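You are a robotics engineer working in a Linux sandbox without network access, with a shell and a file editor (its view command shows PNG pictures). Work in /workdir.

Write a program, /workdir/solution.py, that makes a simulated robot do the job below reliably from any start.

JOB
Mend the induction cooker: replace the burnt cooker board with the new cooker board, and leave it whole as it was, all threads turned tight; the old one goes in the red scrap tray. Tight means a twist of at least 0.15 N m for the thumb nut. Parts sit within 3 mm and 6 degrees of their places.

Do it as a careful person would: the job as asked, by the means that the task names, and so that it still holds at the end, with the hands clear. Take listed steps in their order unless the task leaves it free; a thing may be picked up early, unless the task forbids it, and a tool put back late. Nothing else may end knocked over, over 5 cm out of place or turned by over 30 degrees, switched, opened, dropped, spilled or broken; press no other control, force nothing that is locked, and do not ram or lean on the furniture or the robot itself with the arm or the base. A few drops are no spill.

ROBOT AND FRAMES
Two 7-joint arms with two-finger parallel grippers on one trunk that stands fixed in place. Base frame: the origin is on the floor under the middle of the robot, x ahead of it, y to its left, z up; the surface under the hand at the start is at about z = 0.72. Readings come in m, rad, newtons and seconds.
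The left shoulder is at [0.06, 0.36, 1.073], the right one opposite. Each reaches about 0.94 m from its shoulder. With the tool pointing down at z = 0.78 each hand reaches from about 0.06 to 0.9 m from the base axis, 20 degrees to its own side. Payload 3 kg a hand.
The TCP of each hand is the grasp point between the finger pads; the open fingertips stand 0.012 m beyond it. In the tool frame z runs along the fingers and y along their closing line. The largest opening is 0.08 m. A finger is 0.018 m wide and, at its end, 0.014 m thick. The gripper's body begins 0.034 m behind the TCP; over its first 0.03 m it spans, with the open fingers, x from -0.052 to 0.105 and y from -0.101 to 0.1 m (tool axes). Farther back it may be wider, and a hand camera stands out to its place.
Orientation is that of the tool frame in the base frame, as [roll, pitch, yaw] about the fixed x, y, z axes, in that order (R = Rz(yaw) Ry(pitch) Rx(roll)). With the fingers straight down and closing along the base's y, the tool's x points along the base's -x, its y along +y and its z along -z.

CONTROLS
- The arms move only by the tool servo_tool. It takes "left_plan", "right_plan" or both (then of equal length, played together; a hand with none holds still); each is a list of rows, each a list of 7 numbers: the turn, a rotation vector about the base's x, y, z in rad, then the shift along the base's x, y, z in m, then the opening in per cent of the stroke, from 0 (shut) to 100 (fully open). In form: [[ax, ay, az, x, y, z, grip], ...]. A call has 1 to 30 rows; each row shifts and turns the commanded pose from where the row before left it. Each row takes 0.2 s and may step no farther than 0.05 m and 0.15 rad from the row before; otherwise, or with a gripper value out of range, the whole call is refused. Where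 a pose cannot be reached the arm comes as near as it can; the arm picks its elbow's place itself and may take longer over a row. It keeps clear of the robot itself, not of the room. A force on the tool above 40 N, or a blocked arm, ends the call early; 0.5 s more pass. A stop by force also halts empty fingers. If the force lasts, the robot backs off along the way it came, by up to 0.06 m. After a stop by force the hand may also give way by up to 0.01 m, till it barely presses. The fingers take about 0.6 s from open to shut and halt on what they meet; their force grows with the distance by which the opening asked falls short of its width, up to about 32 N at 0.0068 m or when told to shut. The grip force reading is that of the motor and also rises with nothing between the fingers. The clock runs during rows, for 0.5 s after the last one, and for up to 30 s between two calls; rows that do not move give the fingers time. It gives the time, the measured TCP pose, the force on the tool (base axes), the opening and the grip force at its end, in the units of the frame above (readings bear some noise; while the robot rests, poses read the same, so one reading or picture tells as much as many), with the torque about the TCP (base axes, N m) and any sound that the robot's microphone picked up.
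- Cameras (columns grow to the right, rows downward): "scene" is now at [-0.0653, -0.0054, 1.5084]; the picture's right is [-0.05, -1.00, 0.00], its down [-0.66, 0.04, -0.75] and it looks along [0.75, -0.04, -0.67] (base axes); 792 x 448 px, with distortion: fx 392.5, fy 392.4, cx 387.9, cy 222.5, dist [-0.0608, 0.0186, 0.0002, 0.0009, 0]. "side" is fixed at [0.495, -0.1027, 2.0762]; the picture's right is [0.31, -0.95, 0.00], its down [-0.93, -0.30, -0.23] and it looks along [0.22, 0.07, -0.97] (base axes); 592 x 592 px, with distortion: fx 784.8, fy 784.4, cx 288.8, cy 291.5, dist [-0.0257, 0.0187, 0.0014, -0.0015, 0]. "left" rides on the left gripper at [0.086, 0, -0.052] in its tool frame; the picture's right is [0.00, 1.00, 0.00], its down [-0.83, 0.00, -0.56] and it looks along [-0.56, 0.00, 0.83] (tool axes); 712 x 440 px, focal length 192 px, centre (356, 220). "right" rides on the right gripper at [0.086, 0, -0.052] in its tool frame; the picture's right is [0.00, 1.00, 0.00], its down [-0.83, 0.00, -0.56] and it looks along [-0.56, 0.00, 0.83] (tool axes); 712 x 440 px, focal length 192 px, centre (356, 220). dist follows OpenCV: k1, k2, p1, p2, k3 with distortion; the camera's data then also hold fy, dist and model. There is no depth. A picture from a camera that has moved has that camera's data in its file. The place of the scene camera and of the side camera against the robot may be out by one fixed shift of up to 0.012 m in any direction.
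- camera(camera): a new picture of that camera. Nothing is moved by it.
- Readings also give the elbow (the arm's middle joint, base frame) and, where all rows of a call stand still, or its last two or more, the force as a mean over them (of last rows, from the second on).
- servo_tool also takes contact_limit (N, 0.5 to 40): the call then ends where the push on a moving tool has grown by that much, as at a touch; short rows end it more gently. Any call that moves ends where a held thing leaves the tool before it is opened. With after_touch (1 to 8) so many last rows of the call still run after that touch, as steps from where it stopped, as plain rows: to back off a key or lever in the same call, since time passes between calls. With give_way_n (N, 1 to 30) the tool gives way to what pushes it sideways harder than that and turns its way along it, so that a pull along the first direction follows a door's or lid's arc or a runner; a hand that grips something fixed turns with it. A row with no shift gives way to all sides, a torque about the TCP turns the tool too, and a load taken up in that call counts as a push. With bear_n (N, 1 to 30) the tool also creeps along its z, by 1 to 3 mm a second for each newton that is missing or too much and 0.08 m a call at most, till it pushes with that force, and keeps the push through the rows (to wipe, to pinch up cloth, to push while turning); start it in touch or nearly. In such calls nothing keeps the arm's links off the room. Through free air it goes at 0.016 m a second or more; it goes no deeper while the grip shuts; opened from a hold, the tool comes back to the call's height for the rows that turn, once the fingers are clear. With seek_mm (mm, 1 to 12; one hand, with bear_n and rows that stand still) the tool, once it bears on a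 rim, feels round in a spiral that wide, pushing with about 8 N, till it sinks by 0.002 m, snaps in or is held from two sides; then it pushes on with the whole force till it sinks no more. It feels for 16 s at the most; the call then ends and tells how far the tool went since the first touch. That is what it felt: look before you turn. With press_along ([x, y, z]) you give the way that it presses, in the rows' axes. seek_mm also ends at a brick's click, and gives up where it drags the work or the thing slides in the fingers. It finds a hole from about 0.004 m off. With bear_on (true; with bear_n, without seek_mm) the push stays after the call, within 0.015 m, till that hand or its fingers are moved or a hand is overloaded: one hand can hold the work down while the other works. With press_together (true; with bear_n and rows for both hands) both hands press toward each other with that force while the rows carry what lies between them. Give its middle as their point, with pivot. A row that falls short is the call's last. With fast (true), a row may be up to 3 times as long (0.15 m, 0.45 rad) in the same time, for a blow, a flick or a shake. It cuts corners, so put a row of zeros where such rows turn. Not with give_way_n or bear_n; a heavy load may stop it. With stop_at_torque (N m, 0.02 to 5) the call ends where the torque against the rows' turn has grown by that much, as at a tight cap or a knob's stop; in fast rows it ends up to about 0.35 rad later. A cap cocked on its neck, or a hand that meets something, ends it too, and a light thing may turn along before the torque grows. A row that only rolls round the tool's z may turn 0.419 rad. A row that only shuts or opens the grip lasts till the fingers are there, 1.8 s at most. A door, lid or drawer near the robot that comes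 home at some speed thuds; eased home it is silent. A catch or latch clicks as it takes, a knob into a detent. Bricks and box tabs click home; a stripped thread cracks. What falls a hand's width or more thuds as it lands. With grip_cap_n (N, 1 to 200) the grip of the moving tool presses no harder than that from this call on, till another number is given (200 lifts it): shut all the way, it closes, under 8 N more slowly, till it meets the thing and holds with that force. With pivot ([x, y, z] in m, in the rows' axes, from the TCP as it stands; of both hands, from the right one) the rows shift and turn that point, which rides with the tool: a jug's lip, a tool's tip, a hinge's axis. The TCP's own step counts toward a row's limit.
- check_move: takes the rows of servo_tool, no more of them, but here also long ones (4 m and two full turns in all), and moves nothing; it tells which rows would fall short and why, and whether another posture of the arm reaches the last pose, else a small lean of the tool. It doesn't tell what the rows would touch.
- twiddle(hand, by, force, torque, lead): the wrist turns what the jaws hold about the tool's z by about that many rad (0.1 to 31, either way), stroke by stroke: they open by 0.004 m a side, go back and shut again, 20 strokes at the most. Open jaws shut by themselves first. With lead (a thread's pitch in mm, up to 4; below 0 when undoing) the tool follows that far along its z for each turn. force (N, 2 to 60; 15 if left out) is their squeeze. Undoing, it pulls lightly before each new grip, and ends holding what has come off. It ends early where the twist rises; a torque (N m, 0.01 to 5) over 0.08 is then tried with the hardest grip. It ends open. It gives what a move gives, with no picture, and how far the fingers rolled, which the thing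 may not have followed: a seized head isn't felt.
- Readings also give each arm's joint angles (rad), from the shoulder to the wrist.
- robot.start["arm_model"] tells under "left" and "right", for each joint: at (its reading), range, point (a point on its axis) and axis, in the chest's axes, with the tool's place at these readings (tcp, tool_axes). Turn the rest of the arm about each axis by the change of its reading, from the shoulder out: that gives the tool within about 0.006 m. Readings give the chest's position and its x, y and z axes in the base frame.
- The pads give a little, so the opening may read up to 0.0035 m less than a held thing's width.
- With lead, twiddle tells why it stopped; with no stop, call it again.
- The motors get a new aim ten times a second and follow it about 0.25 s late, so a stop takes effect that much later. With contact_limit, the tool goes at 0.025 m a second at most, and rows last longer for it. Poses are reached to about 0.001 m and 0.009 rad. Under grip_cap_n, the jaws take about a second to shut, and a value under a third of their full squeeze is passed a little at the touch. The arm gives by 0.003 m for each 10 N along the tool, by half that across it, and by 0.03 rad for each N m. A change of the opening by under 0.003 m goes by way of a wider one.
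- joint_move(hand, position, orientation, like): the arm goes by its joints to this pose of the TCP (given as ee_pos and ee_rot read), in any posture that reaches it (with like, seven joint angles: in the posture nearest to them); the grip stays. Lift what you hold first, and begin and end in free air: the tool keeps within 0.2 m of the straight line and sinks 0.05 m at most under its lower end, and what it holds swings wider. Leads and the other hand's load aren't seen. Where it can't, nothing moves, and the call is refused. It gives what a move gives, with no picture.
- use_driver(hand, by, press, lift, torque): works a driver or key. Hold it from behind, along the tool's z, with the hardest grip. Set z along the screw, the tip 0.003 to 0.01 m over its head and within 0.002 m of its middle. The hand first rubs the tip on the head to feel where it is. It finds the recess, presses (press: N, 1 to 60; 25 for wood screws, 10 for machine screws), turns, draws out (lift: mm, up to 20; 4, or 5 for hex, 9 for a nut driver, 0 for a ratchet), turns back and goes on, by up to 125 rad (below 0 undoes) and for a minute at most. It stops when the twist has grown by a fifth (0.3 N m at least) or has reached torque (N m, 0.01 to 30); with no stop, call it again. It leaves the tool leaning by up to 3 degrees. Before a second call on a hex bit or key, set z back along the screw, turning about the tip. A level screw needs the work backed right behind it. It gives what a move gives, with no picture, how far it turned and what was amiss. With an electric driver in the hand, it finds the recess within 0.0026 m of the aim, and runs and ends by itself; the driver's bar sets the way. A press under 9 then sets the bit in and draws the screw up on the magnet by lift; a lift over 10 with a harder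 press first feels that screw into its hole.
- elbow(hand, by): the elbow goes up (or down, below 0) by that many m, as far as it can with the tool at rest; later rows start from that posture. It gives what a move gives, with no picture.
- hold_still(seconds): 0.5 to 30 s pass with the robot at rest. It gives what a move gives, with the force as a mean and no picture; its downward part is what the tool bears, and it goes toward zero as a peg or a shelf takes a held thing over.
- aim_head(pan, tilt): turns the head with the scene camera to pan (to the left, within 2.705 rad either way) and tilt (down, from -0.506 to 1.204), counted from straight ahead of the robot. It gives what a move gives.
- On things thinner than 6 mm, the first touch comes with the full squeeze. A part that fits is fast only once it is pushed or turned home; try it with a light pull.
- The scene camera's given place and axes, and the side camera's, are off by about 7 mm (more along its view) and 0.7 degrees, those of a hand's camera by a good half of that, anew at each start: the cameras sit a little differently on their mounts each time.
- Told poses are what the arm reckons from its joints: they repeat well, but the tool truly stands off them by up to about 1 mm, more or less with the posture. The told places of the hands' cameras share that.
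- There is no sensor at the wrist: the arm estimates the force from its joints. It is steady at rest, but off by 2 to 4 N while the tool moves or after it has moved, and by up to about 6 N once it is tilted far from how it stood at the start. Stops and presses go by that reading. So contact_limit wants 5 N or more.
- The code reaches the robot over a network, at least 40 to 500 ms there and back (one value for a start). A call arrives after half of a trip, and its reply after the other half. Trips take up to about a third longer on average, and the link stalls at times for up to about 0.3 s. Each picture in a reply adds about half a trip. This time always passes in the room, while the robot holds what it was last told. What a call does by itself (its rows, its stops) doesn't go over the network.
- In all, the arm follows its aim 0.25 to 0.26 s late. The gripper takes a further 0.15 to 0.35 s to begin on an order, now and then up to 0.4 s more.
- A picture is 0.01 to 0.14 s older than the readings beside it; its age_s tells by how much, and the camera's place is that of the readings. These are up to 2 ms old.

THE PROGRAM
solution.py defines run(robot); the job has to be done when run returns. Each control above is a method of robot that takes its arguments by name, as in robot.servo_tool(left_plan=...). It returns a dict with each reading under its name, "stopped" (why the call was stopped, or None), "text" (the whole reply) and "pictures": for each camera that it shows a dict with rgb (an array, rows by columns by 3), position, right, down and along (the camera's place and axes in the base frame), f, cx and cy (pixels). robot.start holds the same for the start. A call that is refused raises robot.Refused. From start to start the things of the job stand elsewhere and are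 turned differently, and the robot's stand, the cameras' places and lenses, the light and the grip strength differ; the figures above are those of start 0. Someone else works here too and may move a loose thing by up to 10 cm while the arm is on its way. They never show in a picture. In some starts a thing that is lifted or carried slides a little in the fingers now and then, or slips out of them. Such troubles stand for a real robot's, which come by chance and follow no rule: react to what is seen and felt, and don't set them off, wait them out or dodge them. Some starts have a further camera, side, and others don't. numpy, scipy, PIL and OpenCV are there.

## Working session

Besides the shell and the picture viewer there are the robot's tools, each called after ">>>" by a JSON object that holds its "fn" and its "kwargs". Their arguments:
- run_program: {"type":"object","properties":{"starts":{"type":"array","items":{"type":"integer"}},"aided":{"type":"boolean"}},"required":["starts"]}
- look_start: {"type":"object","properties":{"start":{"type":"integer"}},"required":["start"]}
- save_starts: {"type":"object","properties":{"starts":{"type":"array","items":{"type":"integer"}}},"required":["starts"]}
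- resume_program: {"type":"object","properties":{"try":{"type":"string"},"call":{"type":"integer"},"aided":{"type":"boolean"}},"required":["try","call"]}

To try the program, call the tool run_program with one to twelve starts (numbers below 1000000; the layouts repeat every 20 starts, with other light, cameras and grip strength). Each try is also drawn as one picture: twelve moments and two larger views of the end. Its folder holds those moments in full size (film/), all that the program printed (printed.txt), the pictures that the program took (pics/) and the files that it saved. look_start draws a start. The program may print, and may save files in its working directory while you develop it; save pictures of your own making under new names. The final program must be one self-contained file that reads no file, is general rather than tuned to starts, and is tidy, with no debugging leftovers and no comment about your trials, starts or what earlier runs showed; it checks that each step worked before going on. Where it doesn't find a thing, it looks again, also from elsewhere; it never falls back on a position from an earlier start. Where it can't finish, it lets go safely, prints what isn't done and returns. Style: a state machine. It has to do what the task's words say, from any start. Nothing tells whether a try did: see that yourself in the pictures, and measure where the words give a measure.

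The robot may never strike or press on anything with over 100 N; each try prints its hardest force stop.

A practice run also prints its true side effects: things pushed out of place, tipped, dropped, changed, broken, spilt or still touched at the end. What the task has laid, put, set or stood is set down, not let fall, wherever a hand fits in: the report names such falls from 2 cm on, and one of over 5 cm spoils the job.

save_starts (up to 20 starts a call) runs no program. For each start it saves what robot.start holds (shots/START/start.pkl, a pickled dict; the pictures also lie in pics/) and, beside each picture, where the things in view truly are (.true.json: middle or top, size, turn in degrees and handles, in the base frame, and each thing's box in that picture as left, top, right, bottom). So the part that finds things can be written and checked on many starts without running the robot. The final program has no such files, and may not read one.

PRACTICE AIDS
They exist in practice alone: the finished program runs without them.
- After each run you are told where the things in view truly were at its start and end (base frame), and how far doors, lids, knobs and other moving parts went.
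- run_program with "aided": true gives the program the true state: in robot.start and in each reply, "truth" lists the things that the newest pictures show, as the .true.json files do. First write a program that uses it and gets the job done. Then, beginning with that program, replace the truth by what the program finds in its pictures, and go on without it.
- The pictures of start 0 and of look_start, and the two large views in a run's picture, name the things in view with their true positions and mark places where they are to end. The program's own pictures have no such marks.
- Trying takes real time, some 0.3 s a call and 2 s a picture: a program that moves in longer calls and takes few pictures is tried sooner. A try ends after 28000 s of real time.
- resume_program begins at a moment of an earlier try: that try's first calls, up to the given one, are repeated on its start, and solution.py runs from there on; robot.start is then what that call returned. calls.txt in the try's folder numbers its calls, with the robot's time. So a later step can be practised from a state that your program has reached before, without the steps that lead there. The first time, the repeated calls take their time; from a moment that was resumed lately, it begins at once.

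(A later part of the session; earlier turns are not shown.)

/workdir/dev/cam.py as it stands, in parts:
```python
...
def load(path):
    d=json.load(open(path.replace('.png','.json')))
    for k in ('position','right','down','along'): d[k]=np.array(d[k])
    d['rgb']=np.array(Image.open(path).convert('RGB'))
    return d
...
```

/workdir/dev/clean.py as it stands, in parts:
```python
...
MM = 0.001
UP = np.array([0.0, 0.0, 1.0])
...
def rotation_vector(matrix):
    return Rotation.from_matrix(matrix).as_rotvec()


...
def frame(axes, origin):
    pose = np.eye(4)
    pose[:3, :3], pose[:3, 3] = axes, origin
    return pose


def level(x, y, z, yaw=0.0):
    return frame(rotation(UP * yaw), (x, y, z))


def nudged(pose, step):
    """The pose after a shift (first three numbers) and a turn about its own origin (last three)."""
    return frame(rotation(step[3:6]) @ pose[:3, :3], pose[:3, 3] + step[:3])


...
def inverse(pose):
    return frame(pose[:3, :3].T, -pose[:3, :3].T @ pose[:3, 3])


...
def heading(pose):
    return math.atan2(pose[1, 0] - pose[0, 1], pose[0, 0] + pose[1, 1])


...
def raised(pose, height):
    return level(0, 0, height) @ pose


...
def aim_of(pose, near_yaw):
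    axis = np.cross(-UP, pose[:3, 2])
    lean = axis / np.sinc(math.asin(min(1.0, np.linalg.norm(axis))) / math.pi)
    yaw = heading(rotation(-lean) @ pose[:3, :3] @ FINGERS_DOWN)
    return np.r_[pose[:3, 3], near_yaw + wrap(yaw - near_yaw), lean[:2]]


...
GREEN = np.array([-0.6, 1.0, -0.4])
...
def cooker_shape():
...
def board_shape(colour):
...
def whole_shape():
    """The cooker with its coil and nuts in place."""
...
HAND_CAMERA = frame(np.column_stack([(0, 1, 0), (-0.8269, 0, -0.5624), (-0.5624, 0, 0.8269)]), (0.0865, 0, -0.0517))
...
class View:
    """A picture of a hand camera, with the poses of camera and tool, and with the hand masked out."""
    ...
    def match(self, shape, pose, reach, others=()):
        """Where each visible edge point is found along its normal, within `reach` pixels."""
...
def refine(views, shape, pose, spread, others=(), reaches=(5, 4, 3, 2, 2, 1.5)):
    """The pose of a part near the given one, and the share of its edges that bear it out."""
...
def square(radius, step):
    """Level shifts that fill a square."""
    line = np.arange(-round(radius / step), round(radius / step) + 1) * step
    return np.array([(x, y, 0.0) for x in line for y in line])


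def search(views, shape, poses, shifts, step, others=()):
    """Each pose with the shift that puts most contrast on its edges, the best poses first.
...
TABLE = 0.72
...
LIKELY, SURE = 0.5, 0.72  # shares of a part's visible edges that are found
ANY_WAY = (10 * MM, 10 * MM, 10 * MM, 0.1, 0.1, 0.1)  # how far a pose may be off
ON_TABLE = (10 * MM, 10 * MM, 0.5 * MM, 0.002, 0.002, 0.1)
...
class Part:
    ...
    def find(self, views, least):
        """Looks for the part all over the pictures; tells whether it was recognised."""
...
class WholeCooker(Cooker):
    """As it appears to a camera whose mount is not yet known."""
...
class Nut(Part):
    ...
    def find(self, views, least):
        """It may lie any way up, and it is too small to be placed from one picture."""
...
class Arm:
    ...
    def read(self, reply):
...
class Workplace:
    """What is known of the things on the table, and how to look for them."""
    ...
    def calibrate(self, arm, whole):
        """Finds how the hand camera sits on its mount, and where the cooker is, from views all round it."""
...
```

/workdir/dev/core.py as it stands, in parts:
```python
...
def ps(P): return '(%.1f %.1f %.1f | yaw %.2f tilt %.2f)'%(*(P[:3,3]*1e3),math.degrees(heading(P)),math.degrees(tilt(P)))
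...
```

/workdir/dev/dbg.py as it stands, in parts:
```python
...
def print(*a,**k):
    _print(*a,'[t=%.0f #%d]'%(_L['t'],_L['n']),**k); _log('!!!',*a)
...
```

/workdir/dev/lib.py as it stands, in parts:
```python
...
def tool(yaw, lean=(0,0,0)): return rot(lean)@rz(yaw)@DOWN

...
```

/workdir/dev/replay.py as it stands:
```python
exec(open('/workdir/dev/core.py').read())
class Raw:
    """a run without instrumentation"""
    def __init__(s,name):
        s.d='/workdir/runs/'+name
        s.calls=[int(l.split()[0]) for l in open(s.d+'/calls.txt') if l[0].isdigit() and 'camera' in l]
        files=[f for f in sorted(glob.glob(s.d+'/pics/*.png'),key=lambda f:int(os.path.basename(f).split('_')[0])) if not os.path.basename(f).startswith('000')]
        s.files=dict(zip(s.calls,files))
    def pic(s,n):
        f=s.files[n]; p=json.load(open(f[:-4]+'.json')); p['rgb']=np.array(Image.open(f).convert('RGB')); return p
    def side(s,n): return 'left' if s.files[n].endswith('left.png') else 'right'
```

View /tmp/v.png

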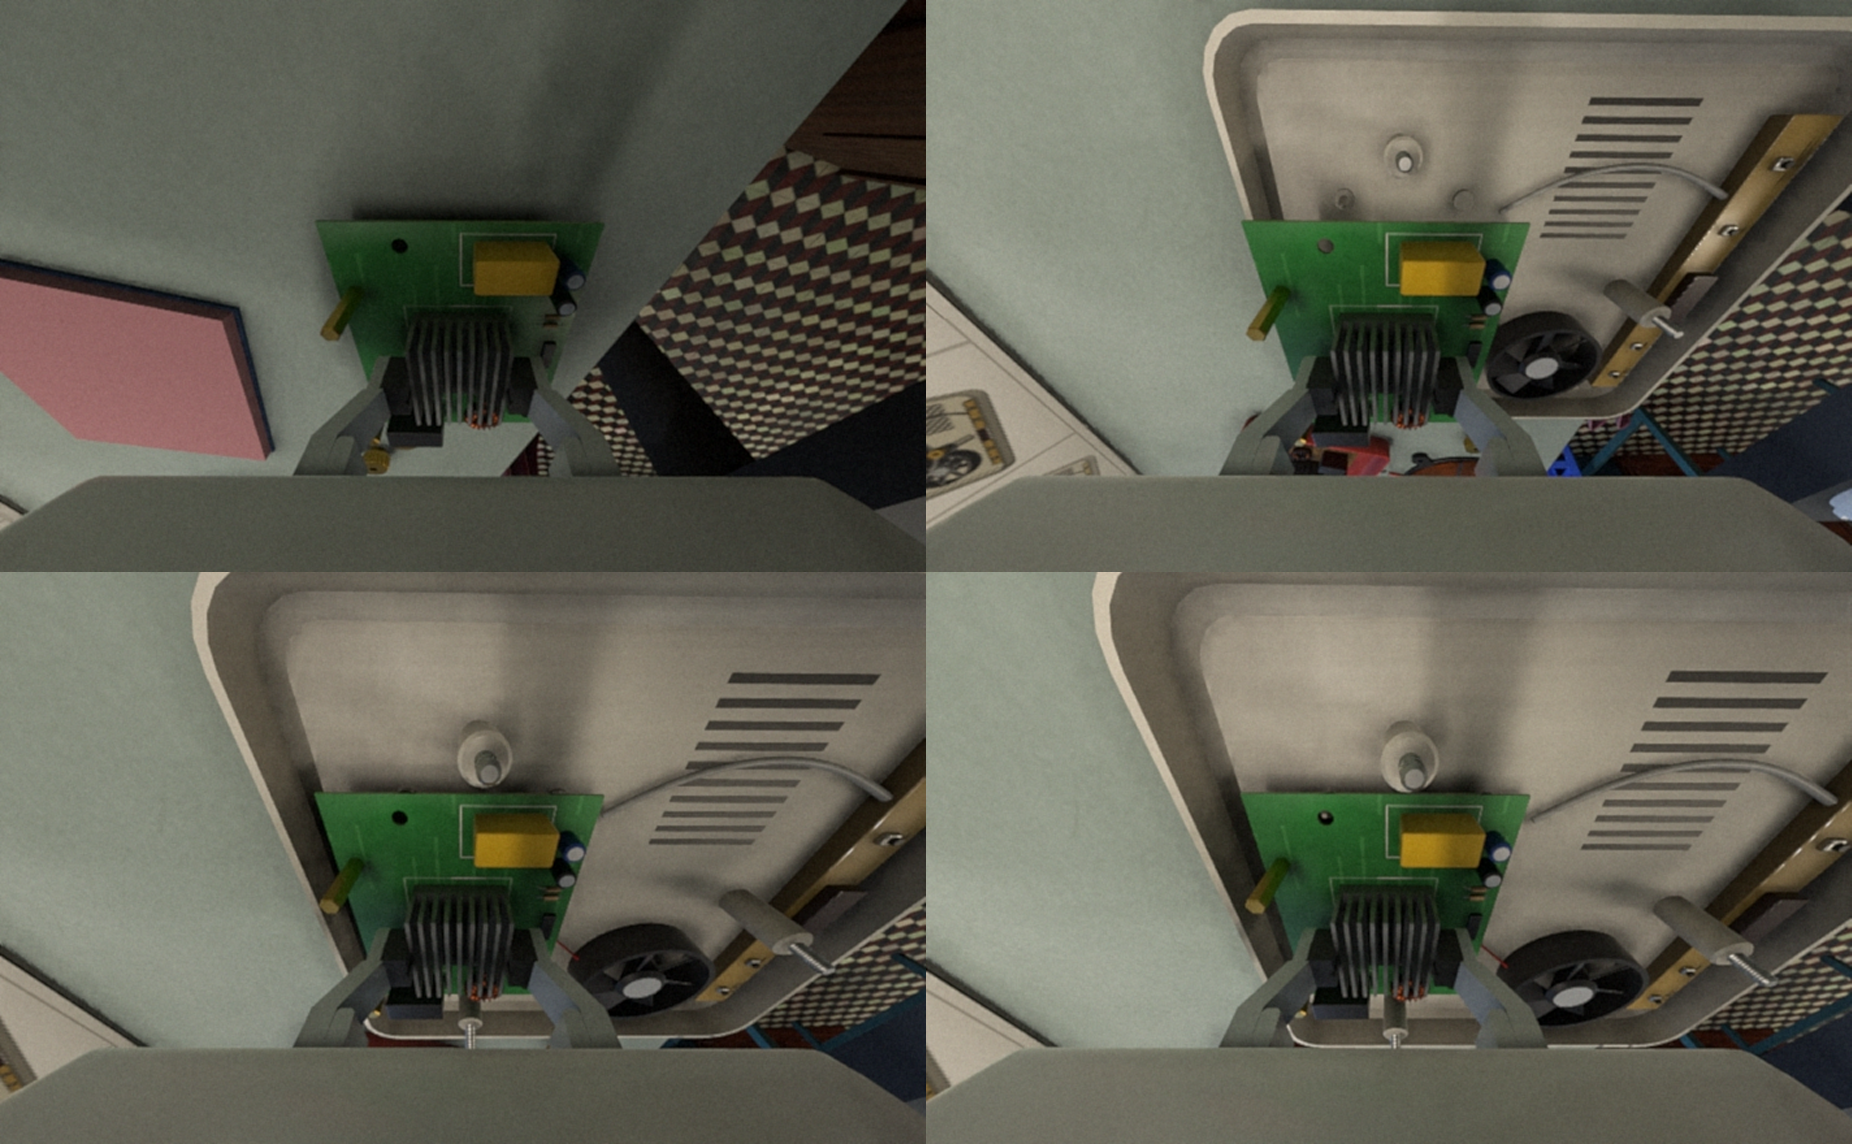

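```bash
cd /workdir && cat >> dev/replay.py <<'EOF'
class FakeArm:
    def __init__(s,R,name,calls): s.R,s.name,s.calls=R,name,list(calls); s.side=1 if name=='left' else -1; s.mount=np.eye(4); s.load=None
    def look_from(s,*a): return View(s.R.pic(s.calls.pop(0)),s.mount,0.08)
def recal(R,first,rc,lc):
    W=Workplace.__new__(Workplace); W.engage=lambda a:a
    whole=WholeCooker([], "cooker", whole_shape(), is_copper)
    print(whole.find([View(R.pic(first),np.eye(4),0.08)],LIKELY+0.1),ps(whole.pose))
    M={}
    for name,c in (('right',rc),('left',lc)):
        a=FakeArm(R,name,c); W.calibrate(a,whole); M[name]=a.mount
        print(name,(a.mount[:3,3]*1e3).round(1),(rotation_vector(a.mount[:3,:3])*1e3).round(1),ps(whole.pose))
    return M,whole.pose
EOF
OMP_NUM_THREADS=1 python -c "
exec(open('dev/replay.py').read())
R=Raw('033_start302')
M,P=recal(R,4,[6,8,10,13,15],[19,21,23,26,29])
pickle.dump((M,P),open('/tmp/m302.pkl','wb'))
for n in R.calls:
    if 285<n<352:
        v=View(R.pic(n),M[R.side(n)],0.04); print(n,R.side(n),(v.tool[:3,3]*1e3).round(1),aim_of(v.tool,0)[3:].round(3))
"; head -50 runs/033_start302/calls.txt | tr '\n' ';'
```

```text
True (753.8 13.7 706.6 | yaw -0.22 tilt 0.21)
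right [  1.    0.6 -15.6] [ 5.3  1.9 -4.1] (744.7 9.9 720.0 | yaw 0.06 tilt 0.00)
left [-2.7  4.4  1.6] [-6.5 -1.8 -3.4] (745.2 10.7 720.0 | yaw 0.14 tilt 0.00)
287 right [ 602.6 -349.1  834.9] [0.025 0.    0.001]
289 right [650.3  35.7 834.6] [ 0.587 -0.004 -0.002]
291 right [ 602.7 -349.3  835.3] [ 0.023  0.002 -0.005]
296 right [ 598.3 -344.9  760.5] [1.829 0.006 0.   ]
301 right [ 599.2 -348.4  756.3] [ 1.83  -0.003 -0.   ]
303 right [717.5  33.5 799.5] [ 1.529 -0.002  0.002]
306 right [717.8  30.1 765. ] [ 1.528 -0.003 -0.007]
308 right [716.8  30.1 764.2] [ 1.529 -0.003  0.011]
310 right [718.6  30.1 765.1] [1.529 0.002 0.006]
312 right [716.8  30.3 764.1] [1.529 0.002 0.005]
314 right [717.8  30.4 764.6] [1.529 0.002 0.006]
317 right [717.   30.6 759.5] [ 1.528 -0.002  0.005]
319 right [717.2  29.7 765.1] [ 1.536 -0.003  0.011]
321 right [718.5  30.5 764.4] [ 1.527 -0.003  0.002]
323 right [717.2  30.5 764.9] [ 1.536 -0.003  0.011]
325 right [717.8  29.4 765. ] [1.527 0.006 0.011]
327 right [717.4  30.5 764.5] [ 1.536 -0.003  0.002]
330 right [717.4  30.4 759.2] [ 1.536 -0.003  0.003]
332 right [717.6  30.3 764.8] [ 1.527 -0.004  0.003]
334 right [717.2  30.3 765.1] [1.527 0.005 0.012]
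336 right [717.7  30.2 764.9] [ 1.536 -0.005  0.003]
338 right [717.2  30.  764.2] [1.531 0.001 0.009]
341 right [717.   29.9 759.7] [ 1.53  -0.001  0.007]
343 right [717.2  29.8 764.1] [ 1.531 -0.     0.007]
346 right [718.   29.9 759.7] [ 1.529 -0.003  0.01 ]
348 right [717.1  30.6 765. ] [1.53  0.006 0.008]
350 right [716.9  29.6 763.4] [ 1.529 -0.003  0.009]
1 1.6 s servo_tool;2 2.9 s servo_tool;3 5.7 s servo_tool;4 5.7 s camera;5 8.6 s servo_tool;6 8.7 s camera;7 10.9 s servo_tool;8 10.9 s camera;9 13.3 s servo_tool;10 13.3 s camera;11 15.7 s servo_tool;12 16.8 s elbow;13 16.9 s camera;14 19.4 s servo_tool;15 19.5 s camera;16 25.7 s servo_tool;17 25.7 s camera;18 28.2 s servo_tool;19 28.2 s camera;20 30.5 s servo_tool;21 30.6 s camera;22 33.0 s servo_tool;23 33.0 s camera;24 35.5 s servo_tool;25 36.5 s elbow;26 36.6 s camera;27 39.0 s servo_tool;28 40.0 s elbow;29 40.1 s camera;30 45.9 s servo_tool;31 46.0 s camera;32 48.0 s servo_tool;33 48.0 s camera;34 49.6 s servo_tool;35 49.7 s camera;36 51.0 s servo_tool;37 51.1 s camera;38 54.1 s servo_tool;39 54.1 s camera;40 64.1 s servo_tool;41 66.3 s servo_tool;42 66.3 s camera;43 68.3 s servo_tool;44 68.4 s camera;45 71.4 s servo_tool;46 72.2 s elbow;47 73.1 s elbow;48 73.9 s elbow;49 75.9 s servo_tool;50 77.2 s servo_tool;
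```

```bash
cd /workdir && OMP_NUM_THREADS=1 python -c "
exec(open('dev/replay.py').read())
R=Raw('033_start302')
M,P=pickle.load(open('/tmp/m302.pkl','rb'))
ck=cooker_shape(); bd=board_shape(GREEN)
C0=level(0.648,0.032,TABLE,0)
for n in R.calls:
    if 302<n<352:
        v=View(R.pic(n),M[R.side(n)],0.04)
        B=level(*(v.tool[:3,3]-UP*0.020),heading(v.tool@FINGERS_DOWN4) if 0 else -0.04)
        B=search([v],bd,[raised(B,z*MM) for z in range(-6,7,2)],square(0.012,0.0015),0.0015)[0]
        B,sb=refine([v],bd,B,ANY_WAY)
        C=search([v],ck,[nudged(C0,(0,0,0,0,0,y)) for y in np.arange(-.1,.11,.02)],square(0.02,0.002),0.002,[(bd,B)])[0]
        C,sc=refine([v],ck,C,ON_TABLE,[(bd,B)])
        C2,sc2=refine([v],ck,C,ANY_WAY,[(bd,B)])
        print(n,(v.tool[2,3]*1e3).round(1),'B',ps(B),'%.2f'%sb,'inhand z %.1f'%((inverse(v.tool)@B)[2,3]*1e3),'C',ps(C),'%.2f'%sc,'free',ps(C2),'%.2f'%sc2)
"
```

```text
303 799.5 B (717.7 33.7 778.8 | yaw -2.51 tilt 0.32) 0.85 inhand z 20.7 C (648.1 33.5 720.2 | yaw -2.63 tilt 0.03) 0.82 free (648.1 33.5 720.2 | yaw -2.64 tilt 0.06) 0.82
306 765.0 B (718.5 30.2 744.7 | yaw -2.75 tilt 0.86) 0.91 inhand z 20.4 C (647.9 33.6 720.2 | yaw -2.60 tilt 0.07) 0.75 free (648.0 33.6 720.3 | yaw -2.64 tilt 0.12) 0.77
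308 764.2 B (717.1 30.2 743.8 | yaw -2.73 tilt 0.23) 0.90 inhand z 20.4 C (647.9 33.6 720.2 | yaw -2.60 tilt 0.07) 0.76 free (648.0 33.6 720.2 | yaw -2.62 tilt 0.14) 0.77
310 765.1 B (718.9 30.3 744.7 | yaw -2.70 tilt 0.21) 0.89 inhand z 20.3 C (647.6 33.4 720.0 | yaw -2.61 tilt 0.09) 0.75 free (647.7 33.4 720.0 | yaw -2.63 tilt 0.16) 0.77
312 764.1 B (717.2 30.5 743.6 | yaw -2.69 tilt 0.20) 0.91 inhand z 20.4 C (647.9 33.5 720.1 | yaw -2.60 tilt 0.08) 0.76 free (647.9 33.5 720.1 | yaw -2.64 tilt 0.14) 0.76
314 764.6 B (718.1 30.6 744.3 | yaw -2.72 tilt 0.20) 0.90 inhand z 20.4 C (647.9 33.7 720.1 | yaw -2.60 tilt 0.08) 0.76 free (648.0 33.7 720.1 | yaw -2.62 tilt 0.14) 0.77
317 759.5 B (717.3 30.7 739.0 | yaw -2.72 tilt 0.09) 0.91 inhand z 20.5 C (647.8 33.6 720.3 | yaw -2.57 tilt 0.11) 0.78 free (647.8 33.6 720.4 | yaw -2.60 tilt 0.16) 0.77
319 765.1 B (717.5 29.8 744.8 | yaw -2.35 tilt 0.22) 0.90 inhand z 20.4 C (648.0 33.5 720.2 | yaw -2.61 tilt 0.08) 0.76 free (648.0 33.5 720.3 | yaw -2.62 tilt 0.14) 0.76
321 764.4 B (718.9 30.5 744.0 | yaw -2.87 tilt 0.36) 0.91 inhand z 20.4 C (648.0 33.4 720.2 | yaw -2.59 tilt 0.09) 0.77 free (648.1 33.4 720.3 | yaw -2.62 tilt 0.15) 0.77
323 764.9 B (717.4 30.6 744.5 | yaw -2.29 tilt 0.26) 0.92 inhand z 20.4 C (647.7 33.5 720.1 | yaw -2.59 tilt 0.07) 0.75 free (647.8 33.5 720.1 | yaw -2.60 tilt 0.12) 0.77
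325 765.0 B (718.0 29.7 744.6 | yaw -2.83 tilt 0.46) 0.89 inhand z 20.4 C (648.2 33.5 720.3 | yaw -2.61 tilt 0.06) 0.74 free (648.2 33.5 720.4 | yaw -2.62 tilt 0.11) 0.75
327 764.5 B (717.8 30.6 744.1 | yaw -2.30 tilt 0.31) 0.92 inhand z 20.4 C (647.7 33.6 720.3 | yaw -2.59 tilt 0.09) 0.76 free (647.8 33.6 720.3 | yaw -2.62 tilt 0.14) 0.78
330 759.2 B (717.8 30.5 738.8 | yaw -2.30 tilt 0.23) 0.91 inhand z 20.4 C (647.7 33.6 720.1 | yaw -2.58 tilt 0.09) 0.77 free (647.8 33.6 720.2 | yaw -2.60 tilt 0.15) 0.77
332 764.8 B (718.0 30.4 744.3 | yaw -2.82 tilt 0.31) 0.90 inhand z 20.4 C (647.9 33.5 720.3 | yaw -2.61 tilt 0.08) 0.74 free (647.9 33.5 720.3 | yaw -2.63 tilt 0.14) 0.75
334 765.1 B (717.4 30.5 744.6 | yaw -2.83 tilt 0.43) 0.90 inhand z 20.4 C (647.6 33.4 720.2 | yaw -2.60 tilt 0.08) 0.75 free (647.7 33.4 720.2 | yaw -2.62 tilt 0.15) 0.77
336 764.9 B (718.1 30.2 744.5 | yaw -2.30 tilt 0.34) 0.91 inhand z 20.4 C (648.0 33.4 720.2 | yaw -2.59 tilt 0.07) 0.75 free (648.0 33.4 720.3 | yaw -2.62 tilt 0.13) 0.76
338 764.2 B (717.5 30.2 743.8 | yaw -2.57 tilt 0.19) 0.90 inhand z 20.4 C (648.0 33.7 720.3 | yaw -2.60 tilt 0.08) 0.75 free (648.0 33.7 720.4 | yaw -2.63 tilt 0.15) 0.77
341 759.7 B (717.3 30.1 739.3 | yaw -2.60 tilt 0.11) 0.92 inhand z 20.5 C (647.8 33.6 720.0 | yaw -2.61 tilt 0.10) 0.78 free (647.9 33.6 720.0 | yaw -2.64 tilt 0.15) 0.78
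343 764.1 B (717.5 30.0 743.8 | yaw -2.64 tilt 0.06) 0.91 inhand z 20.4 C (647.6 33.5 720.1 | yaw -2.61 tilt 0.09) 0.77 free (647.7 33.5 720.1 | yaw -2.65 tilt 0.16) 0.78
346 759.7 B (718.3 30.0 739.3 | yaw -2.68 tilt 0.18) 0.90 inhand z 20.4 C (647.8 33.7 720.1 | yaw -2.56 tilt 0.09) 0.78 free (647.8 33.6 720.1 | yaw -2.59 tilt 0.13) 0.78
348 765.0 B (717.4 30.9 744.6 | yaw -2.67 tilt 0.39) 0.91 inhand z 20.4 C (647.8 33.5 720.1 | yaw -2.60 tilt 0.10) 0.75 free (647.8 33.5 720.2 | yaw -2.62 tilt 0.18) 0.77
350 763.4 B (717.2 29.6 743.0 | yaw -2.68 tilt 0.20) 0.92 inhand z 20.4 C (647.8 33.6 720.3 | yaw -2.58 tilt 0.09) 0.77 free (647.8 33.6 720.3 | yaw -2.60 tilt 0.15) 0.76
```

```bash
cd /workdir && grep -h -B12 -A3 "< rest_height" runs/032_start202/dbg.txt | cut -c1-210 | sed -n '/insert new board/,$p' | head -5; grep -n "insert new board\|> insert" runs/032_start202/dbg.txt; awk '/> insert/{f=1} f{print; if(/< rest_height/){n++; f=0}}' runs/032_start202/dbg.txt | cut -c1-230 | head -40; grep -h "  mount" runs/032_start2*/dbg.txt
```

```text
509: 572.2 #308 > insert right
557: 615.4 #338 > insert left
 572.2 #308 > insert right
 578.2 #309    . r 25 [746.3, 11.1, 804.1] F [-0.8, 0.6, 0.3] Tz 0.01 w 0.0396
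 578.2 #309 > line_up right
 578.2 #310   see new board True (745.6 10.5 783.9 y-0.1 t0.0) 0.74/0.50 [310] true(746 10 783 y0 t0)
 578.2 #310   see cooker True (675.3 9.2 719.8 y-0.5 t0.1) 0.77/0.50 [310] true(676 9 720 y-1 t0)
 579.2 #311    . r 1 [746.6, 9.4, 803.4] F [-0.6, 2.6, -1.2] Tz 0.03 w 0.0396
 582.5 #312    . r 14 [746.7, 9.0, 763.4] F [-0.3, 0.9, 0.3] Tz 0.12 w 0.0396
 582.5 #313   see new board True (746.1 8.9 744.0 y-0.8 t0.0) 0.76/0.50 [313] true(747 8 743 y-1 t0)
 582.5 #313   see cooker True (675.4 9.3 720.3 y-0.5 t0.1) 0.81/0.50 [313] true(676 9 720 y-1 t0)
 583.6 #314    . r 1 [745.3, 9.2, 763.4] F [-0.3, 0.3, -1.2] Tz 0.07 w 0.0396
 583.6 #315   see new board True (744.7 8.6 744.5 y-0.8 t0.0) 0.78/0.50 [315] true(746 8 743 y-1 t0)
 583.6 #315   see cooker True (675.4 9.2 720.4 y-0.5 t0.1) 0.77/0.50 [315] true(676 9 720 y-1 t0)
 584.6 #316    . r 1 [746.8, 9.2, 763.2] F [0.0, -0.7, 0.0] Tz 0.08 w 0.0396
 584.6 #317   see new board True (745.6 8.6 743.6 y-0.1 t0.0) 0.76/0.50 [317] true(747 9 742 y0 t1)
 584.6 #317   see cooker True (675.3 9.3 720.2 y-0.5 t0.1) 0.77/0.50 [317] true(676 9 720 y-1 t0)
 585.6 #318    . r 1 [746.6, 8.9, 763.8] F [1.5, -0.1, -0.8] Tz 0.05 w 0.0396
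 585.6 #319   see new board True (745.9 9.0 744.4 y-0.8 t0.0) 0.78/0.50 [319] true(747 8 743 y-1 t0)
 585.6 #319   see cooker True (675.5 9.5 720.1 y-0.5 t0.1) 0.80/0.50 [319] true(676 9 720 y-1 t0)
 586.5 #320    . r 1 [746.0, 8.9, 764.0] F [-0.2, 1.5, -2.2] Tz -0.02 w 0.0396
 586.5 #321   see new board True (745.1 8.5 744.5 y-0.3 t0.0) 0.79/0.50 [321] true(746 8 743 y0 t0)
 586.5 #321   see cooker True (675.5 9.2 720.1 y-0.5 t0.1) 0.78/0.50 [321] true(676 9 720 y-1 t0)
 586.5 #321 > rest_height right
 591.9 #322    . r 28 [746.4, 9.1, 750.5] F [0.1, 2.2, -1.0] Tz -0.14 w 0.0396 stopped in row 23 (right hand): the force on the tool changed by as much as was asked; the commanded pose now lies on the row's line, as far along as 
 591.9 #322 < rest_height 0.0007
 615.4 #338 > insert left
 619.8 #339    . l 18 [687.9, 10.0, 803.1] F [-2.1, 0.6, -2.9] Tz -0.15 w 0.0257
 619.8 #339 > line_up left
 619.8 #340   see coil True (687.4 10.8 780.7 y-0.7 t0.0) 0.80/0.50 [340] true(688 10 780 y-1 t0)
 619.8 #340   see cooker True (676.0 9.6 720.0 y-0.7 t0.1) 0.89/0.50 [340] true(676 9 720 y-1 t0)
 620.8 #341    . l 1 [688.0, 7.9, 803.2] F [-1.7, 0.2, -2.7] Tz -0.05 w 0.0257
 621.7 #342    . l 2 [688.3, 8.2, 797.0] F [-1.9, 0.3, -3.0] Tz 0.01 w 0.0257
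 621.7 #343   see coil True (688.2 9.0 774.9 y-0.7 t0.0) 0.78/0.50 [343] true(688 8 774 y-1 t0)
 621.7 #343   see cooker True (676.6 9.7 720.1 y-0.7 t0.0) 0.91/0.50 [343] true(676 9 720 y-1 t0)
 622.7 #344    . l 1 [688.8, 9.4, 797.9] F [-1.3, 0.6, -2.8] Tz -0.13 w 0.0257
 622.7 #345   see coil True (688.5 9.9 775.2 y-0.7 t0.0) 0.79/0.50 [345] true(689 10 775 y-1 t0)
 622.7 #345   see cooker True (676.4 9.7 719.8 y-0.7 t0.0) 0.91/0.50 [345] true(676 9 720 y-1 t0)
 622.7 #345 > rest_height left
 629.5 #346    . l 30 [689.2, 8.9, 780.3] F [-1.3, 0.1, -2.1] Tz 0.01 w 0.0257 stopped in row 30 (left hand): the force on the tool changed by as much as was asked; the commanded pose now lies on the row's line, as far along as t
 629.5 #346 < rest_height 0.0004
  20.2 #15   mount [ 0.3 -0.6 -3.8] [-1.   0.  -4.6]
  42.3 #32   mount [ 1.6  3.6 -6.8] [ -3.1   3.  -15.9]
  25.4 #16   mount [ 1.4  2.3 -5. ] [-0.4  1.6 -2.4]
  50.9 #30   mount [ 1.5 -0.5  3.2] [ -0.5   5.1 -10.3]
  22.0 #16   mount [ 0.9 -1.8  7.7] [-6.5 -7.1 -5.8]
  43.7 #30   mount [-0.6 -0.3 -3.3] [-4.4 -8.2 10. ]
  24.2 #16   mount [ 2.7  0.4 -7.3] [-3.3 -3.8  8.5]
  45.4 #30   mount [ 2.2  5.  -1.3] [ 5.7 -0.3  2.7]
  21.6 #16   mount [-2.4 -1.5  1.5] [ 2.9 -3.1 -2.4]
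  43.6 #30   mount [0.4 4.2 0.4] [-0.6  2.7  1. ]
  24.4 #16   mount [ 2.8 -0.6 -4.6] [ 1.2 -3.8 -1.7]
  45.6 #30   mount [-0.2  1.5  0.8] [-5.1 -0.9 12.9]
  21.4 #16   mount [-1.2 -0.9  7.9] [-3.4 -1.  -4.3]
  41.9 #30   mount [ 0.7 -1.5  1.6] [-1.6  4.7 -3.1]
  25.1 #16   mount [ 0.7  0.3 -3.1] [-7.8 -0.8 -3.5]
  47.9 #29   mount [-2.8 -4.   2.4] [ 5.2 -6.1  3.1]
  22.8 #16   mount [-1.6 -0.3  1.4] [ 2.3 -2.1 -1.5]
  44.8 #30   mount [ 2.   1.4 -3.8] [4.4 0.5 2.6]
  21.8 #16   mount [ 0.6 -6.7  7. ] [0.8 3.7 0.5]
  45.0 #33   mount [-5.3 -4.6 -5.1] [-2.6 -2.9  3. ]
  23.3 #16   mount [ 4.2 -2.1  0.2] [-2.3  4.6 12.7]
  46.8 #30   mount [-0.2 -0.6 -1.7] [-0.1  0.   0.5]
  21.4 #16   mount [1.8 3.9 6.4] [ 6.2  5.1 -4.2]
  43.0 #30   mount [ 1.6  2.1 -2. ] [ 1.2 -4.8 -7.9]
```

>>> {"fn": "save_starts", "kwargs": {"starts": [300,301,302,303,304,305,306,307,308,309,310,311]}}

```text
shots/300: start.pkl, pics/000_scene.true.json, pics/000_right.true.json, pics/000_left.true.json, pics/000_side.true.json
shots/301: start.pkl, pics/000_scene.true.json, pics/000_right.true.json, pics/000_left.true.json, pics/000_side.true.json
shots/302: start.pkl, pics/000_scene.true.json, pics/000_right.true.json, pics/000_left.true.json, pics/000_side.true.json
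shots/303: start.pkl, pics/000_scene.true.json, pics/000_right.true.json, pics/000_left.true.json, pics/000_side.true.json
shots/304: start.pkl, pics/000_scene.true.json, pics/000_right.true.json, pics/000_left.true.json, pics/000_side.true.json
shots/305: start.pkl, pics/000_scene.true.json, pics/000_right.true.json, pics/000_left.true.json, pics/000_side.true.json
shots/306: start.pkl, pics/000_scene.true.json, pics/000_right.true.json, pics/000_left.true.json, pics/000_side.true.json
shots/307: start.pkl, pics/000_scene.true.json, pics/000_right.true.json, pics/000_left.true.json, pics/000_side.true.json
shots/308: start.pkl, pics/000_scene.true.json, pics/000_right.true.json, pics/000_left.true.json, pics/000_side.true.json
shots/309: start.pkl, pics/000_scene.true.json, pics/000_right.true.json, pics/000_left.true.json, pics/000_side.true.json
shots/310: start.pkl, pics/000_scene.true.json, pics/000_right.true.json, pics/000_left.true.json, pics/000_side.true.json
shots/311: start.pkl, pics/000_scene.true.json, pics/000_right.true.json, pics/000_left.true.json, pics/000_side.true.json
```

```bash
cd /workdir && grep -n "HAND_CAMERA\|View(" dev/final_028.py; sed -n '/^class View/,/self.focal =/p' dev/final_028.py; sed -n '/def look(self)/,/return/p' dev/final_028.py
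```

```text
332:HAND_CAMERA = frame(np.column_stack([(0, 1, 0), (-0.8269, 0, -0.5624), (-0.5624, 0, 0.8269)]), (0.0865, 0, -0.0517))
343:        self.pose, self.tool = self.told @ mount, self.told @ inverse(HAND_CAMERA)
905:        return View(picture, self.mount, self.width)
class View:
    """A picture of a hand camera, with the poses of camera and tool, and with the hand masked out."""

    def __init__(self, picture, mount, opening):
        axes = np.column_stack([picture[name] for name in ("right", "down", "along")])
        self.told = frame(Rotation.from_matrix(axes).as_matrix(), picture["position"])
        self.pose, self.tool = self.told @ mount, self.told @ inverse(HAND_CAMERA)
        self.focal = np.array([picture["f"], picture.get("fy", picture["f"])], float)
    def look(self):
        picture = self.robot.camera(camera=self.name)["pictures"][self.name]
        return View(picture, self.mount, self.width)
```

```bash
cd /workdir && OMP_NUM_THREADS=1 python -c "
exec(open('dev/replay.py').read())
for s in list(range(300,312))+list(range(0,8)):
    f=f'shots/{s}/start.pkl'
    if not os.path.exists(f): continue
    S=pickle.load(open(f,'rb')); out=[]
    for h in ('right','left'):
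        T=frame(Rotation.from_euler('xyz',S[h+'_ee_rot']).as_matrix(),S[h+'_ee_pos'])
        v=View(S['pictures'][h],np.eye(4),0.08); D=inverse(T)@v.tool
        out.append('%s %s f%.1f'%((D[:3,3]*1e3).round(1),(rotation_vector(D[:3,:3])*1e3).round(1),v.focal[0]))
    print(s,*out)
"
```

```text
300 [ 1.3  0.3 -0.2] [1.5 1.1 0. ] f191.6 [-0.1  0.3  0.4] [2.  1.5 0.7] f191.6
301 [-1.   0.1 -0. ] [-1.3  0.7 -0.9] f191.6 [-0.2 -0.4 -0.3] [ 0.3 -0.4 -0.2] f191.6
302 [-2.8  0.3  5. ] [ 0.1 -0.4  0.8] f191.6 [ 0.3  0.5 -0.1] [-1.8  0.2 -0.7] f191.6
303 [-1.1 -0.3 -0.3] [ 1.4 -0.6  1.9] f191.6 [-0.2 -0.6  0.3] [0.2 1.5 1.1] f191.6
304 [-0.9  0.8 -0.3] [-0.3  0.1 -1.1] f191.6 [-2.6 -0.4  3.5] [ 0.2 -1.1 -1.8] f191.6
305 [0.1 0.8 0. ] [-0.1  1.4 -0.5] f191.6 [-0.7  0.1  0.3] [-0.2  0.8  0.7] f191.6
306 [-0.7 -0.3  0. ] [-0.8  0.4  0.2] f191.6 [ 0.1 -0.4  0.2] [ 0.1  0.4 -0.8] f191.6
307 [-1.5 -0.6 -0.3] [-0.  -1.   0.2] f191.6 [-0.1 -0.7 -0.1] [ 0.9 -0.4 -0.2] f191.6
308 [ 0.4 -0.9 -0. ] [-1.8  0.6 -0.1] f191.6 [0.2 0.4 0.3] [-1.3  0.7  0.2] f191.6
309 [0.7 0.8 0.6] [-0.6  1.2  2. ] f191.6 [-0.4  0.2  0.3] [0.8 1.4 0.7] f191.6
310 [ 0.  -0.8 -0. ] [0.1 0.9 0.1] f191.6 [0.5 0.2 0.4] [0.1 1.3 0.1] f191.6
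311 [-0.8 -0.8 -0. ] [-0.6  1.9 -0.9] f191.6 [0.2 0.  0.1] [1.  0.4 0.1] f191.6
0 [ 0.6 -0.4 -0.3] [ 1.2 -0.   1.6] f191.6 [0.1 0.3 0.2] [0.1 0.1 0.6] f191.6
1 [-0.6  0.8 -0.1] [ 2.1  0.7 -1.1] f191.6 [-0.5 -0.3  0.4] [1.7 1.1 0.9] f191.6
2 [-1.  -0.1 -0.3] [0.4 3.3 0.5] f191.6 [-0.  -0.   0.4] [-1.4  1.4  0.2] f191.6
3 [ 0.5  0.6 -0.4] [ 1.1 -1.9  1.8] f191.6 [-0.2  0.3  0.4] [ 0.2 -2.1  0.5] f191.6
4 [-0.   1.1 -0.1] [-0.2 -1.  -0.1] f191.6 [-0.5  0.1  0.4] [ 0.7 -0.1  1.5] f191.6
5 [ 0.1  1.3 -0.3] [-1.2 -0.3 -0.9] f191.6 [-0.4  0.1  0. ] [ 0.3 -0.7 -0.6] f191.6
6 [-0.3  1.3  0.1] [-0.7 -0.4 -1.4] f191.6 [-0.4  0.1 -0.3] [-1.4 -1.  -2.2] f191.6
7 [-0.5 -1.4 -0.3] [-1.2 -1.   1. ] f191.6 [ 0.3 -0.1 -0.1] [-1.1 -0.1  0.3] f191.6
```

```bash
cd /workdir && cat > /tmp/t.py <<'EOF'
exec(open('/workdir/dev/replay.py').read())
import re,ast
for s in (200,201,202,203,204):
    R=Raw(f'032_start{s}'); pos={}
    for l in open(R.d+'/dbg.txt'):
        m=re.match(r'\s*[\d.]+ #(\d+)\s+\. (\w) (\d+) (\[.*?\])',l)
        if m: pos[int(m[1])]=(m[2],np.array(ast.literal_eval(m[4])),int(m[3]))
    out={'l':[],'r':[]}
    for n in R.calls:
        if n-1 in pos and pos[n-1][0]==R.side(n)[0] and pos[n-1][2]>0:
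            p=json.load(open(R.files[n][:-4]+'.json'))
            T=frame(Rotation.from_matrix(np.column_stack([p[k] for k in('right','down','along')])).as_matrix(),p['position'])@inverse(HAND_CAMERA)
            out[pos[n-1][0]].append(T[:3,:3].T@(T[:3,3]*1e3-pos[n-1][1]))
    for h in 'rl':
        a=np.array(out[h]); print(s,h,len(a),'mean',a.mean(0).round(2),'sd',a.std(0).round(2),'max',np.abs(a).max(0).round(1),'first',a[0].round(1))
EOF
OMP_NUM_THREADS=1 python /tmp/t.py; python -c "
import pickle; S=pickle.load(open('/workdir/shots/302/start.pkl','rb')); print(S['text'][:1800]); print({k:v for k,v in S['pictures']['right'].items() if k!='rgb'})"; ls /workdir/shots | wc -l
```

```text
200 r 75 mean [ 0.01  0.16 -0.09] sd [0.94 0.77 0.29] max [1.4 1.7 0.7] first [0.6 1.2 0.3]
200 l 53 mean [-0.15  0.17  0.25] sd [0.3  0.39 0.25] max [0.9 1.  0.9] first [ 0.1 -0.6  0.5]
201 r 69 mean [-0.3   0.12 -0.11] sd [0.68 0.9  0.3 ] max [1.5 1.7 1.2] first [-0.7  0.6  0.1]
201 l 51 mean [-0.41 -0.13  0.07] sd [0.36 0.31 0.32] max [1.  0.7 1.3] first [-0.4  0.3  0.3]
202 r 86 mean [ 0.06  0.23 -0.13] sd [0.76 0.55 0.26] max [1.3 1.4 0.8] first [0.1 0.4 0.7]
202 l 55 mean [-0.15  0.19  0.14] sd [0.3  0.31 0.3 ] max [1.  0.9 0.9] first [-0.5  0.4 -0.1]
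203 r 78 mean [ 0.07 -0.18 -0.14] sd [0.62 0.98 0.31] max [1.6 2.  1. ] first [ 0.2 -0.7 -0.1]
203 l 56 mean [0.24 0.11 0.3 ] sd [0.33 0.48 0.34] max [1.2 1.2 1.4] first [ 0.6 -0.6  0.8]
204 r 75 mean [ 0.05 -0.29 -0.09] sd [0.6  1.03 0.26] max [1.4 2.2 1. ] first [ 0.1 -1.1 -0.6]
204 l 59 mean [ 0.18 -0.12  0.22] sd [0.41 0.46 0.28] max [1.3 2.  0.9] first [ 0.5 -0.3  0.1]
t: 0.0
left_ee_pos: [0.5754, 0.2349, 0.9621]
left_ee_rot: [-3.141, 0.0, 3.141]
left_force: [0.0, 0.0, 0.0]
left_ft_torque: [0.0, 0.0, 0.0]
left_gripper_width: 0.0801
left_finger_force: 0.0
left_joint angles: [0.133, 0.091, 0.106, 2.258, -0.014, 0.792, 0.248]
left_elbow: [0.1681, 0.3368, 1.38]
right_ee_pos: [0.6162, -0.2383, 1.0205]
right_ee_rot: [3.141, 0.0, -3.141]
right_force: [0.0, 0.0, 0.0]
right_ft_torque: [0.0, 0.0, 0.0]
right_gripper_width: 0.0801
right_finger_force: 0.0
right_joint angles: [0.138, 0.117, 0.08, 2.058, -0.012, 0.967, 0.225]
right_elbow: [0.1761, -0.3369, 1.3772]
chest position: [-0.0001, -0.0001, 1.0731]
chest axes: [[1.0, 0.0, 0.0], [0.0, 1.0, 0.0], [0.0, 0.0, 1.0]]
head pan, tilt: [0.009, 0.744]
{'position': array([ 0.5325, -0.238 ,  1.0672]), 'right': array([2.e-04, 1.e+00, 5.e-04]), 'down': array([ 8.267e-01, -4.000e-04,  5.627e-01]), 'along': array([ 5.627e-01,  3.000e-04, -8.267e-01]), 'f': 191.6, 'cx': 356.0, 'cy': 220.0, 'age_s': 0.04}
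32
```

>>> {"fn": "save_starts", "kwargs": {"starts": [5000,5001,5002,5003,5004,5005,5006,5007,5008,5009,5010,5011,5012,5013,5014,5015,5016,5017,5018,5019]}}

```text
shots/5000: start.pkl, pics/000_scene.true.json, pics/000_right.true.json, pics/000_left.true.json, pics/000_side.true.json
shots/5001: start.pkl, pics/000_scene.true.json, pics/000_right.true.json, pics/000_left.true.json, pics/000_side.true.json
shots/5002: start.pkl, pics/000_scene.true.json, pics/000_right.true.json, pics/000_left.true.json, pics/000_side.true.json
shots/5003: start.pkl, pics/000_scene.true.json, pics/000_right.true.json, pics/000_left.true.json, pics/000_side.true.json
shots/5004: start.pkl, pics/000_scene.true.json, pics/000_right.true.json, pics/000_left.true.json, pics/000_side.true.json
shots/5005: start.pkl, pics/000_scene.true.json, pics/000_right.true.json, pics/000_left.true.json, pics/000_side.true.json
shots/5006: start.pkl, pics/000_scene.true.json, pics/000_right.true.json, pics/000_left.true.json, pics/000_side.true.json
shots/5007: start.pkl, pics/000_scene.true.json, pics/000_right.true.json, pics/000_left.true.json, pics/000_side.true.json
shots/5008: start.pkl, pics/000_scene.true.json, pics/000_right.true.json, pics/000_left.true.json, pics/000_side.true.json
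shots/5009: start.pkl, pics/000_scene.true.json, pics/000_right.true.json, pics/000_left.true.json, pics/000_side.true.json
shots/5010: start.pkl, pics/000_scene.true.json, pics/000_right.true.json, pics/000_left.true.json, pics/000_side.true.json
shots/5011: start.pkl, pics/000_scene.true.json, pics/000_right.true.json, pics/000_left.true.json, pics/000_side.true.json
shots/5012: start.pkl, pics/000_scene.true.json, pics/000_right.true.json, pics/000_left.true.json, pics/000_side.true.json
shots/5013: start.pkl, pics/000_scene.true.json, pics/000_right.true.json, pics/000_left.true.json, pics/000_side.true.json
shots/5014: start.pkl, pics/000_scene.true.json, pics/000_right.true.json, pics/000_left.true.json, pics/000_side.true.json
shots/5015: start.pkl, pics/000_scene.true.json, pics/000_right.true.json, pics/000_left.true.json, pics/000_side.true.json
shots/5016: start.pkl, pics/000_scene.true.json, pics/000_right.true.json, pics/000_left.true.json, pics/000_side.true.json
shots/5017: start.pkl, pics/000_scene.true.json, pics/000_right.true.json, pics/000_left.true.json, pics/000_side.true.json
shots/5018: start.pkl, pics/000_scene.true.json, pics/000_right.true.json, pics/000_left.true.json, pics/000_side.true.json
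shots/5019: start.pkl, pics/000_scene.true.json, pics/000_right.true.json, pics/000_left.true.json, pics/000_side.true.json
```

>>> {"fn": "save_starts", "kwargs": {"starts": [5020,5021,5022,5023,5024,5025,5026,5027,5028,5029,5030,5031,5032,5033,5034,5035,5036,5037,5038,5039]}}

```text
shots/5020: start.pkl, pics/000_scene.true.json, pics/000_right.true.json, pics/000_left.true.json, pics/000_side.true.json
shots/5021: start.pkl, pics/000_scene.true.json, pics/000_right.true.json, pics/000_left.true.json, pics/000_side.true.json
shots/5022: start.pkl, pics/000_scene.true.json, pics/000_right.true.json, pics/000_left.true.json, pics/000_side.true.json
shots/5023: start.pkl, pics/000_scene.true.json, pics/000_right.true.json, pics/000_left.true.json, pics/000_side.true.json
shots/5024: start.pkl, pics/000_scene.true.json, pics/000_right.true.json, pics/000_left.true.json, pics/000_side.true.json
shots/5025: start.pkl, pics/000_scene.true.json, pics/000_right.true.json, pics/000_left.true.json, pics/000_side.true.json
shots/5026: start.pkl, pics/000_scene.true.json, pics/000_right.true.json, pics/000_left.true.json, pics/000_side.true.json
shots/5027: start.pkl, pics/000_scene.true.json, pics/000_right.true.json, pics/000_left.true.json, pics/000_side.true.json
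shots/5028: start.pkl, pics/000_scene.true.json, pics/000_right.true.json, pics/000_left.true.json, pics/000_side.true.json
shots/5029: start.pkl, pics/000_scene.true.json, pics/000_right.true.json, pics/000_left.true.json, pics/000_side.true.json
shots/5030: start.pkl, pics/000_scene.true.json, pics/000_right.true.json, pics/000_left.true.json, pics/000_side.true.json
shots/5031: start.pkl, pics/000_scene.true.json, pics/000_right.true.json, pics/000_left.true.json, pics/000_side.true.json
shots/5032: start.pkl, pics/000_scene.true.json, pics/000_right.true.json, pics/000_left.true.json, pics/000_side.true.json
shots/5033: start.pkl, pics/000_scene.true.json, pics/000_right.true.json, pics/000_left.true.json, pics/000_side.true.json
shots/5034: start.pkl, pics/000_scene.true.json, pics/000_right.true.json, pics/000_left.true.json, pics/000_side.true.json
shots/5035: start.pkl, pics/000_scene.true.json, pics/000_right.true.json, pics/000_left.true.json, pics/000_side.true.json
shots/5036: start.pkl, pics/000_scene.true.json, pics/000_right.true.json, pics/000_left.true.json, pics/000_side.true.json
shots/5037: start.pkl, pics/000_scene.true.json, pics/000_right.true.json, pics/000_left.true.json, pics/000_side.true.json
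shots/5038: start.pkl, pics/000_scene.true.json, pics/000_right.true.json, pics/000_left.true.json, pics/000_side.true.json
shots/5039: start.pkl, pics/000_scene.true.json, pics/000_right.true.json, pics/000_left.true.json, pics/000_side.true.json
```

>>> {"fn": "save_starts", "kwargs": {"starts": [5040,5041,5042,5043,5044,5045,5046,5047,5048,5049,5050,5051,5052,5053,5054,5055,5056,5057,5058,5059]}}

```text
shots/5040: start.pkl, pics/000_scene.true.json, pics/000_right.true.json, pics/000_left.true.json, pics/000_side.true.json
shots/5041: start.pkl, pics/000_scene.true.json, pics/000_right.true.json, pics/000_left.true.json, pics/000_side.true.json
shots/5042: start.pkl, pics/000_scene.true.json, pics/000_right.true.json, pics/000_left.true.json, pics/000_side.true.json
shots/5043: start.pkl, pics/000_scene.true.json, pics/000_right.true.json, pics/000_left.true.json, pics/000_side.true.json
shots/5044: start.pkl, pics/000_scene.true.json, pics/000_right.true.json, pics/000_left.true.json, pics/000_side.true.json
shots/5045: start.pkl, pics/000_scene.true.json, pics/000_right.true.json, pics/000_left.true.json, pics/000_side.true.json
shots/5046: start.pkl, pics/000_scene.true.json, pics/000_right.true.json, pics/000_left.true.json, pics/000_side.true.json
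shots/5047: start.pkl, pics/000_scene.true.json, pics/000_right.true.json, pics/000_left.true.json, pics/000_side.true.json
shots/5048: start.pkl, pics/000_scene.true.json, pics/000_right.true.json, pics/000_left.true.json, pics/000_side.true.json
shots/5049: start.pkl, pics/000_scene.true.json, pics/000_right.true.json, pics/000_left.true.json, pics/000_side.true.json
shots/5050: start.pkl, pics/000_scene.true.json, pics/000_right.true.json, pics/000_left.true.json, pics/000_side.true.json
shots/5051: start.pkl, pics/000_scene.true.json, pics/000_right.true.json, pics/000_left.true.json, pics/000_side.true.json
shots/5052: start.pkl, pics/000_scene.true.json, pics/000_right.true.json, pics/000_left.true.json, pics/000_side.true.json
shots/5053: start.pkl, pics/000_scene.true.json, pics/000_right.true.json, pics/000_left.true.json, pics/000_side.true.json
shots/5054: start.pkl, pics/000_scene.true.json, pics/000_right.true.json, pics/000_left.true.json, pics/000_side.true.json
shots/5055: start.pkl, pics/000_scene.true.json, pics/000_right.true.json, pics/000_left.true.json, pics/000_side.true.json
shots/5056: start.pkl, pics/000_scene.true.json, pics/000_right.true.json, pics/000_left.true.json, pics/000_side.true.json
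shots/5057: start.pkl, pics/000_scene.true.json, pics/000_right.true.json, pics/000_left.true.json, pics/000_side.true.json
shots/5058: start.pkl, pics/000_scene.true.json, pics/000_right.true.json, pics/000_left.true.json, pics/000_side.true.json
shots/5059: start.pkl, pics/000_scene.true.json, pics/000_right.true.json, pics/000_left.true.json, pics/000_side.true.json
```

>>> {"fn": "save_starts", "kwargs": {"starts": [5060,5061,5062,5063,5064,5065,5066,5067,5068,5069,5070,5071,5072,5073,5074,5075,5076,5077,5078,5079]}}

```text
shots/5060: start.pkl, pics/000_scene.true.json, pics/000_right.true.json, pics/000_left.true.json, pics/000_side.true.json
shots/5061: start.pkl, pics/000_scene.true.json, pics/000_right.true.json, pics/000_left.true.json, pics/000_side.true.json
shots/5062: start.pkl, pics/000_scene.true.json, pics/000_right.true.json, pics/000_left.true.json, pics/000_side.true.json
shots/5063: start.pkl, pics/000_scene.true.json, pics/000_right.true.json, pics/000_left.true.json, pics/000_side.true.json
shots/5064: start.pkl, pics/000_scene.true.json, pics/000_right.true.json, pics/000_left.true.json, pics/000_side.true.json
shots/5065: start.pkl, pics/000_scene.true.json, pics/000_right.true.json, pics/000_left.true.json, pics/000_side.true.json
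shots/5066: start.pkl, pics/000_scene.true.json, pics/000_right.true.json, pics/000_left.true.json, pics/000_side.true.json
shots/5067: start.pkl, pics/000_scene.true.json, pics/000_right.true.json, pics/000_left.true.json, pics/000_side.true.json
shots/5068: start.pkl, pics/000_scene.true.json, pics/000_right.true.json, pics/000_left.true.json, pics/000_side.true.json
shots/5069: start.pkl, pics/000_scene.true.json, pics/000_right.true.json, pics/000_left.true.json, pics/000_side.true.json
shots/5070: start.pkl, pics/000_scene.true.json, pics/000_right.true.json, pics/000_left.true.json, pics/000_side.true.json
shots/5071: start.pkl, pics/000_scene.true.json, pics/000_right.true.json, pics/000_left.true.json, pics/000_side.true.json
shots/5072: start.pkl, pics/000_scene.true.json, pics/000_right.true.json, pics/000_left.true.json, pics/000_side.true.json
shots/5073: start.pkl, pics/000_scene.true.json, pics/000_right.true.json, pics/000_left.true.json, pics/000_side.true.json
shots/5074: start.pkl, pics/000_scene.true.json, pics/000_right.true.json, pics/000_left.true.json, pics/000_side.true.json
shots/5075: start.pkl, pics/000_scene.true.json, pics/000_right.true.json, pics/000_left.true.json, pics/000_side.true.json
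shots/5076: start.pkl, pics/000_scene.true.json, pics/000_right.true.json, pics/000_left.true.json, pics/000_side.true.json
shots/5077: start.pkl, pics/000_scene.true.json, pics/000_right.true.json, pics/000_left.true.json, pics/000_side.true.json
shots/5078: start.pkl, pics/000_scene.true.json, pics/000_right.true.json, pics/000_left.true.json, pics/000_side.true.json
shots/5079: start.pkl, pics/000_scene.true.json, pics/000_right.true.json, pics/000_left.true.json, pics/000_side.true.json
```

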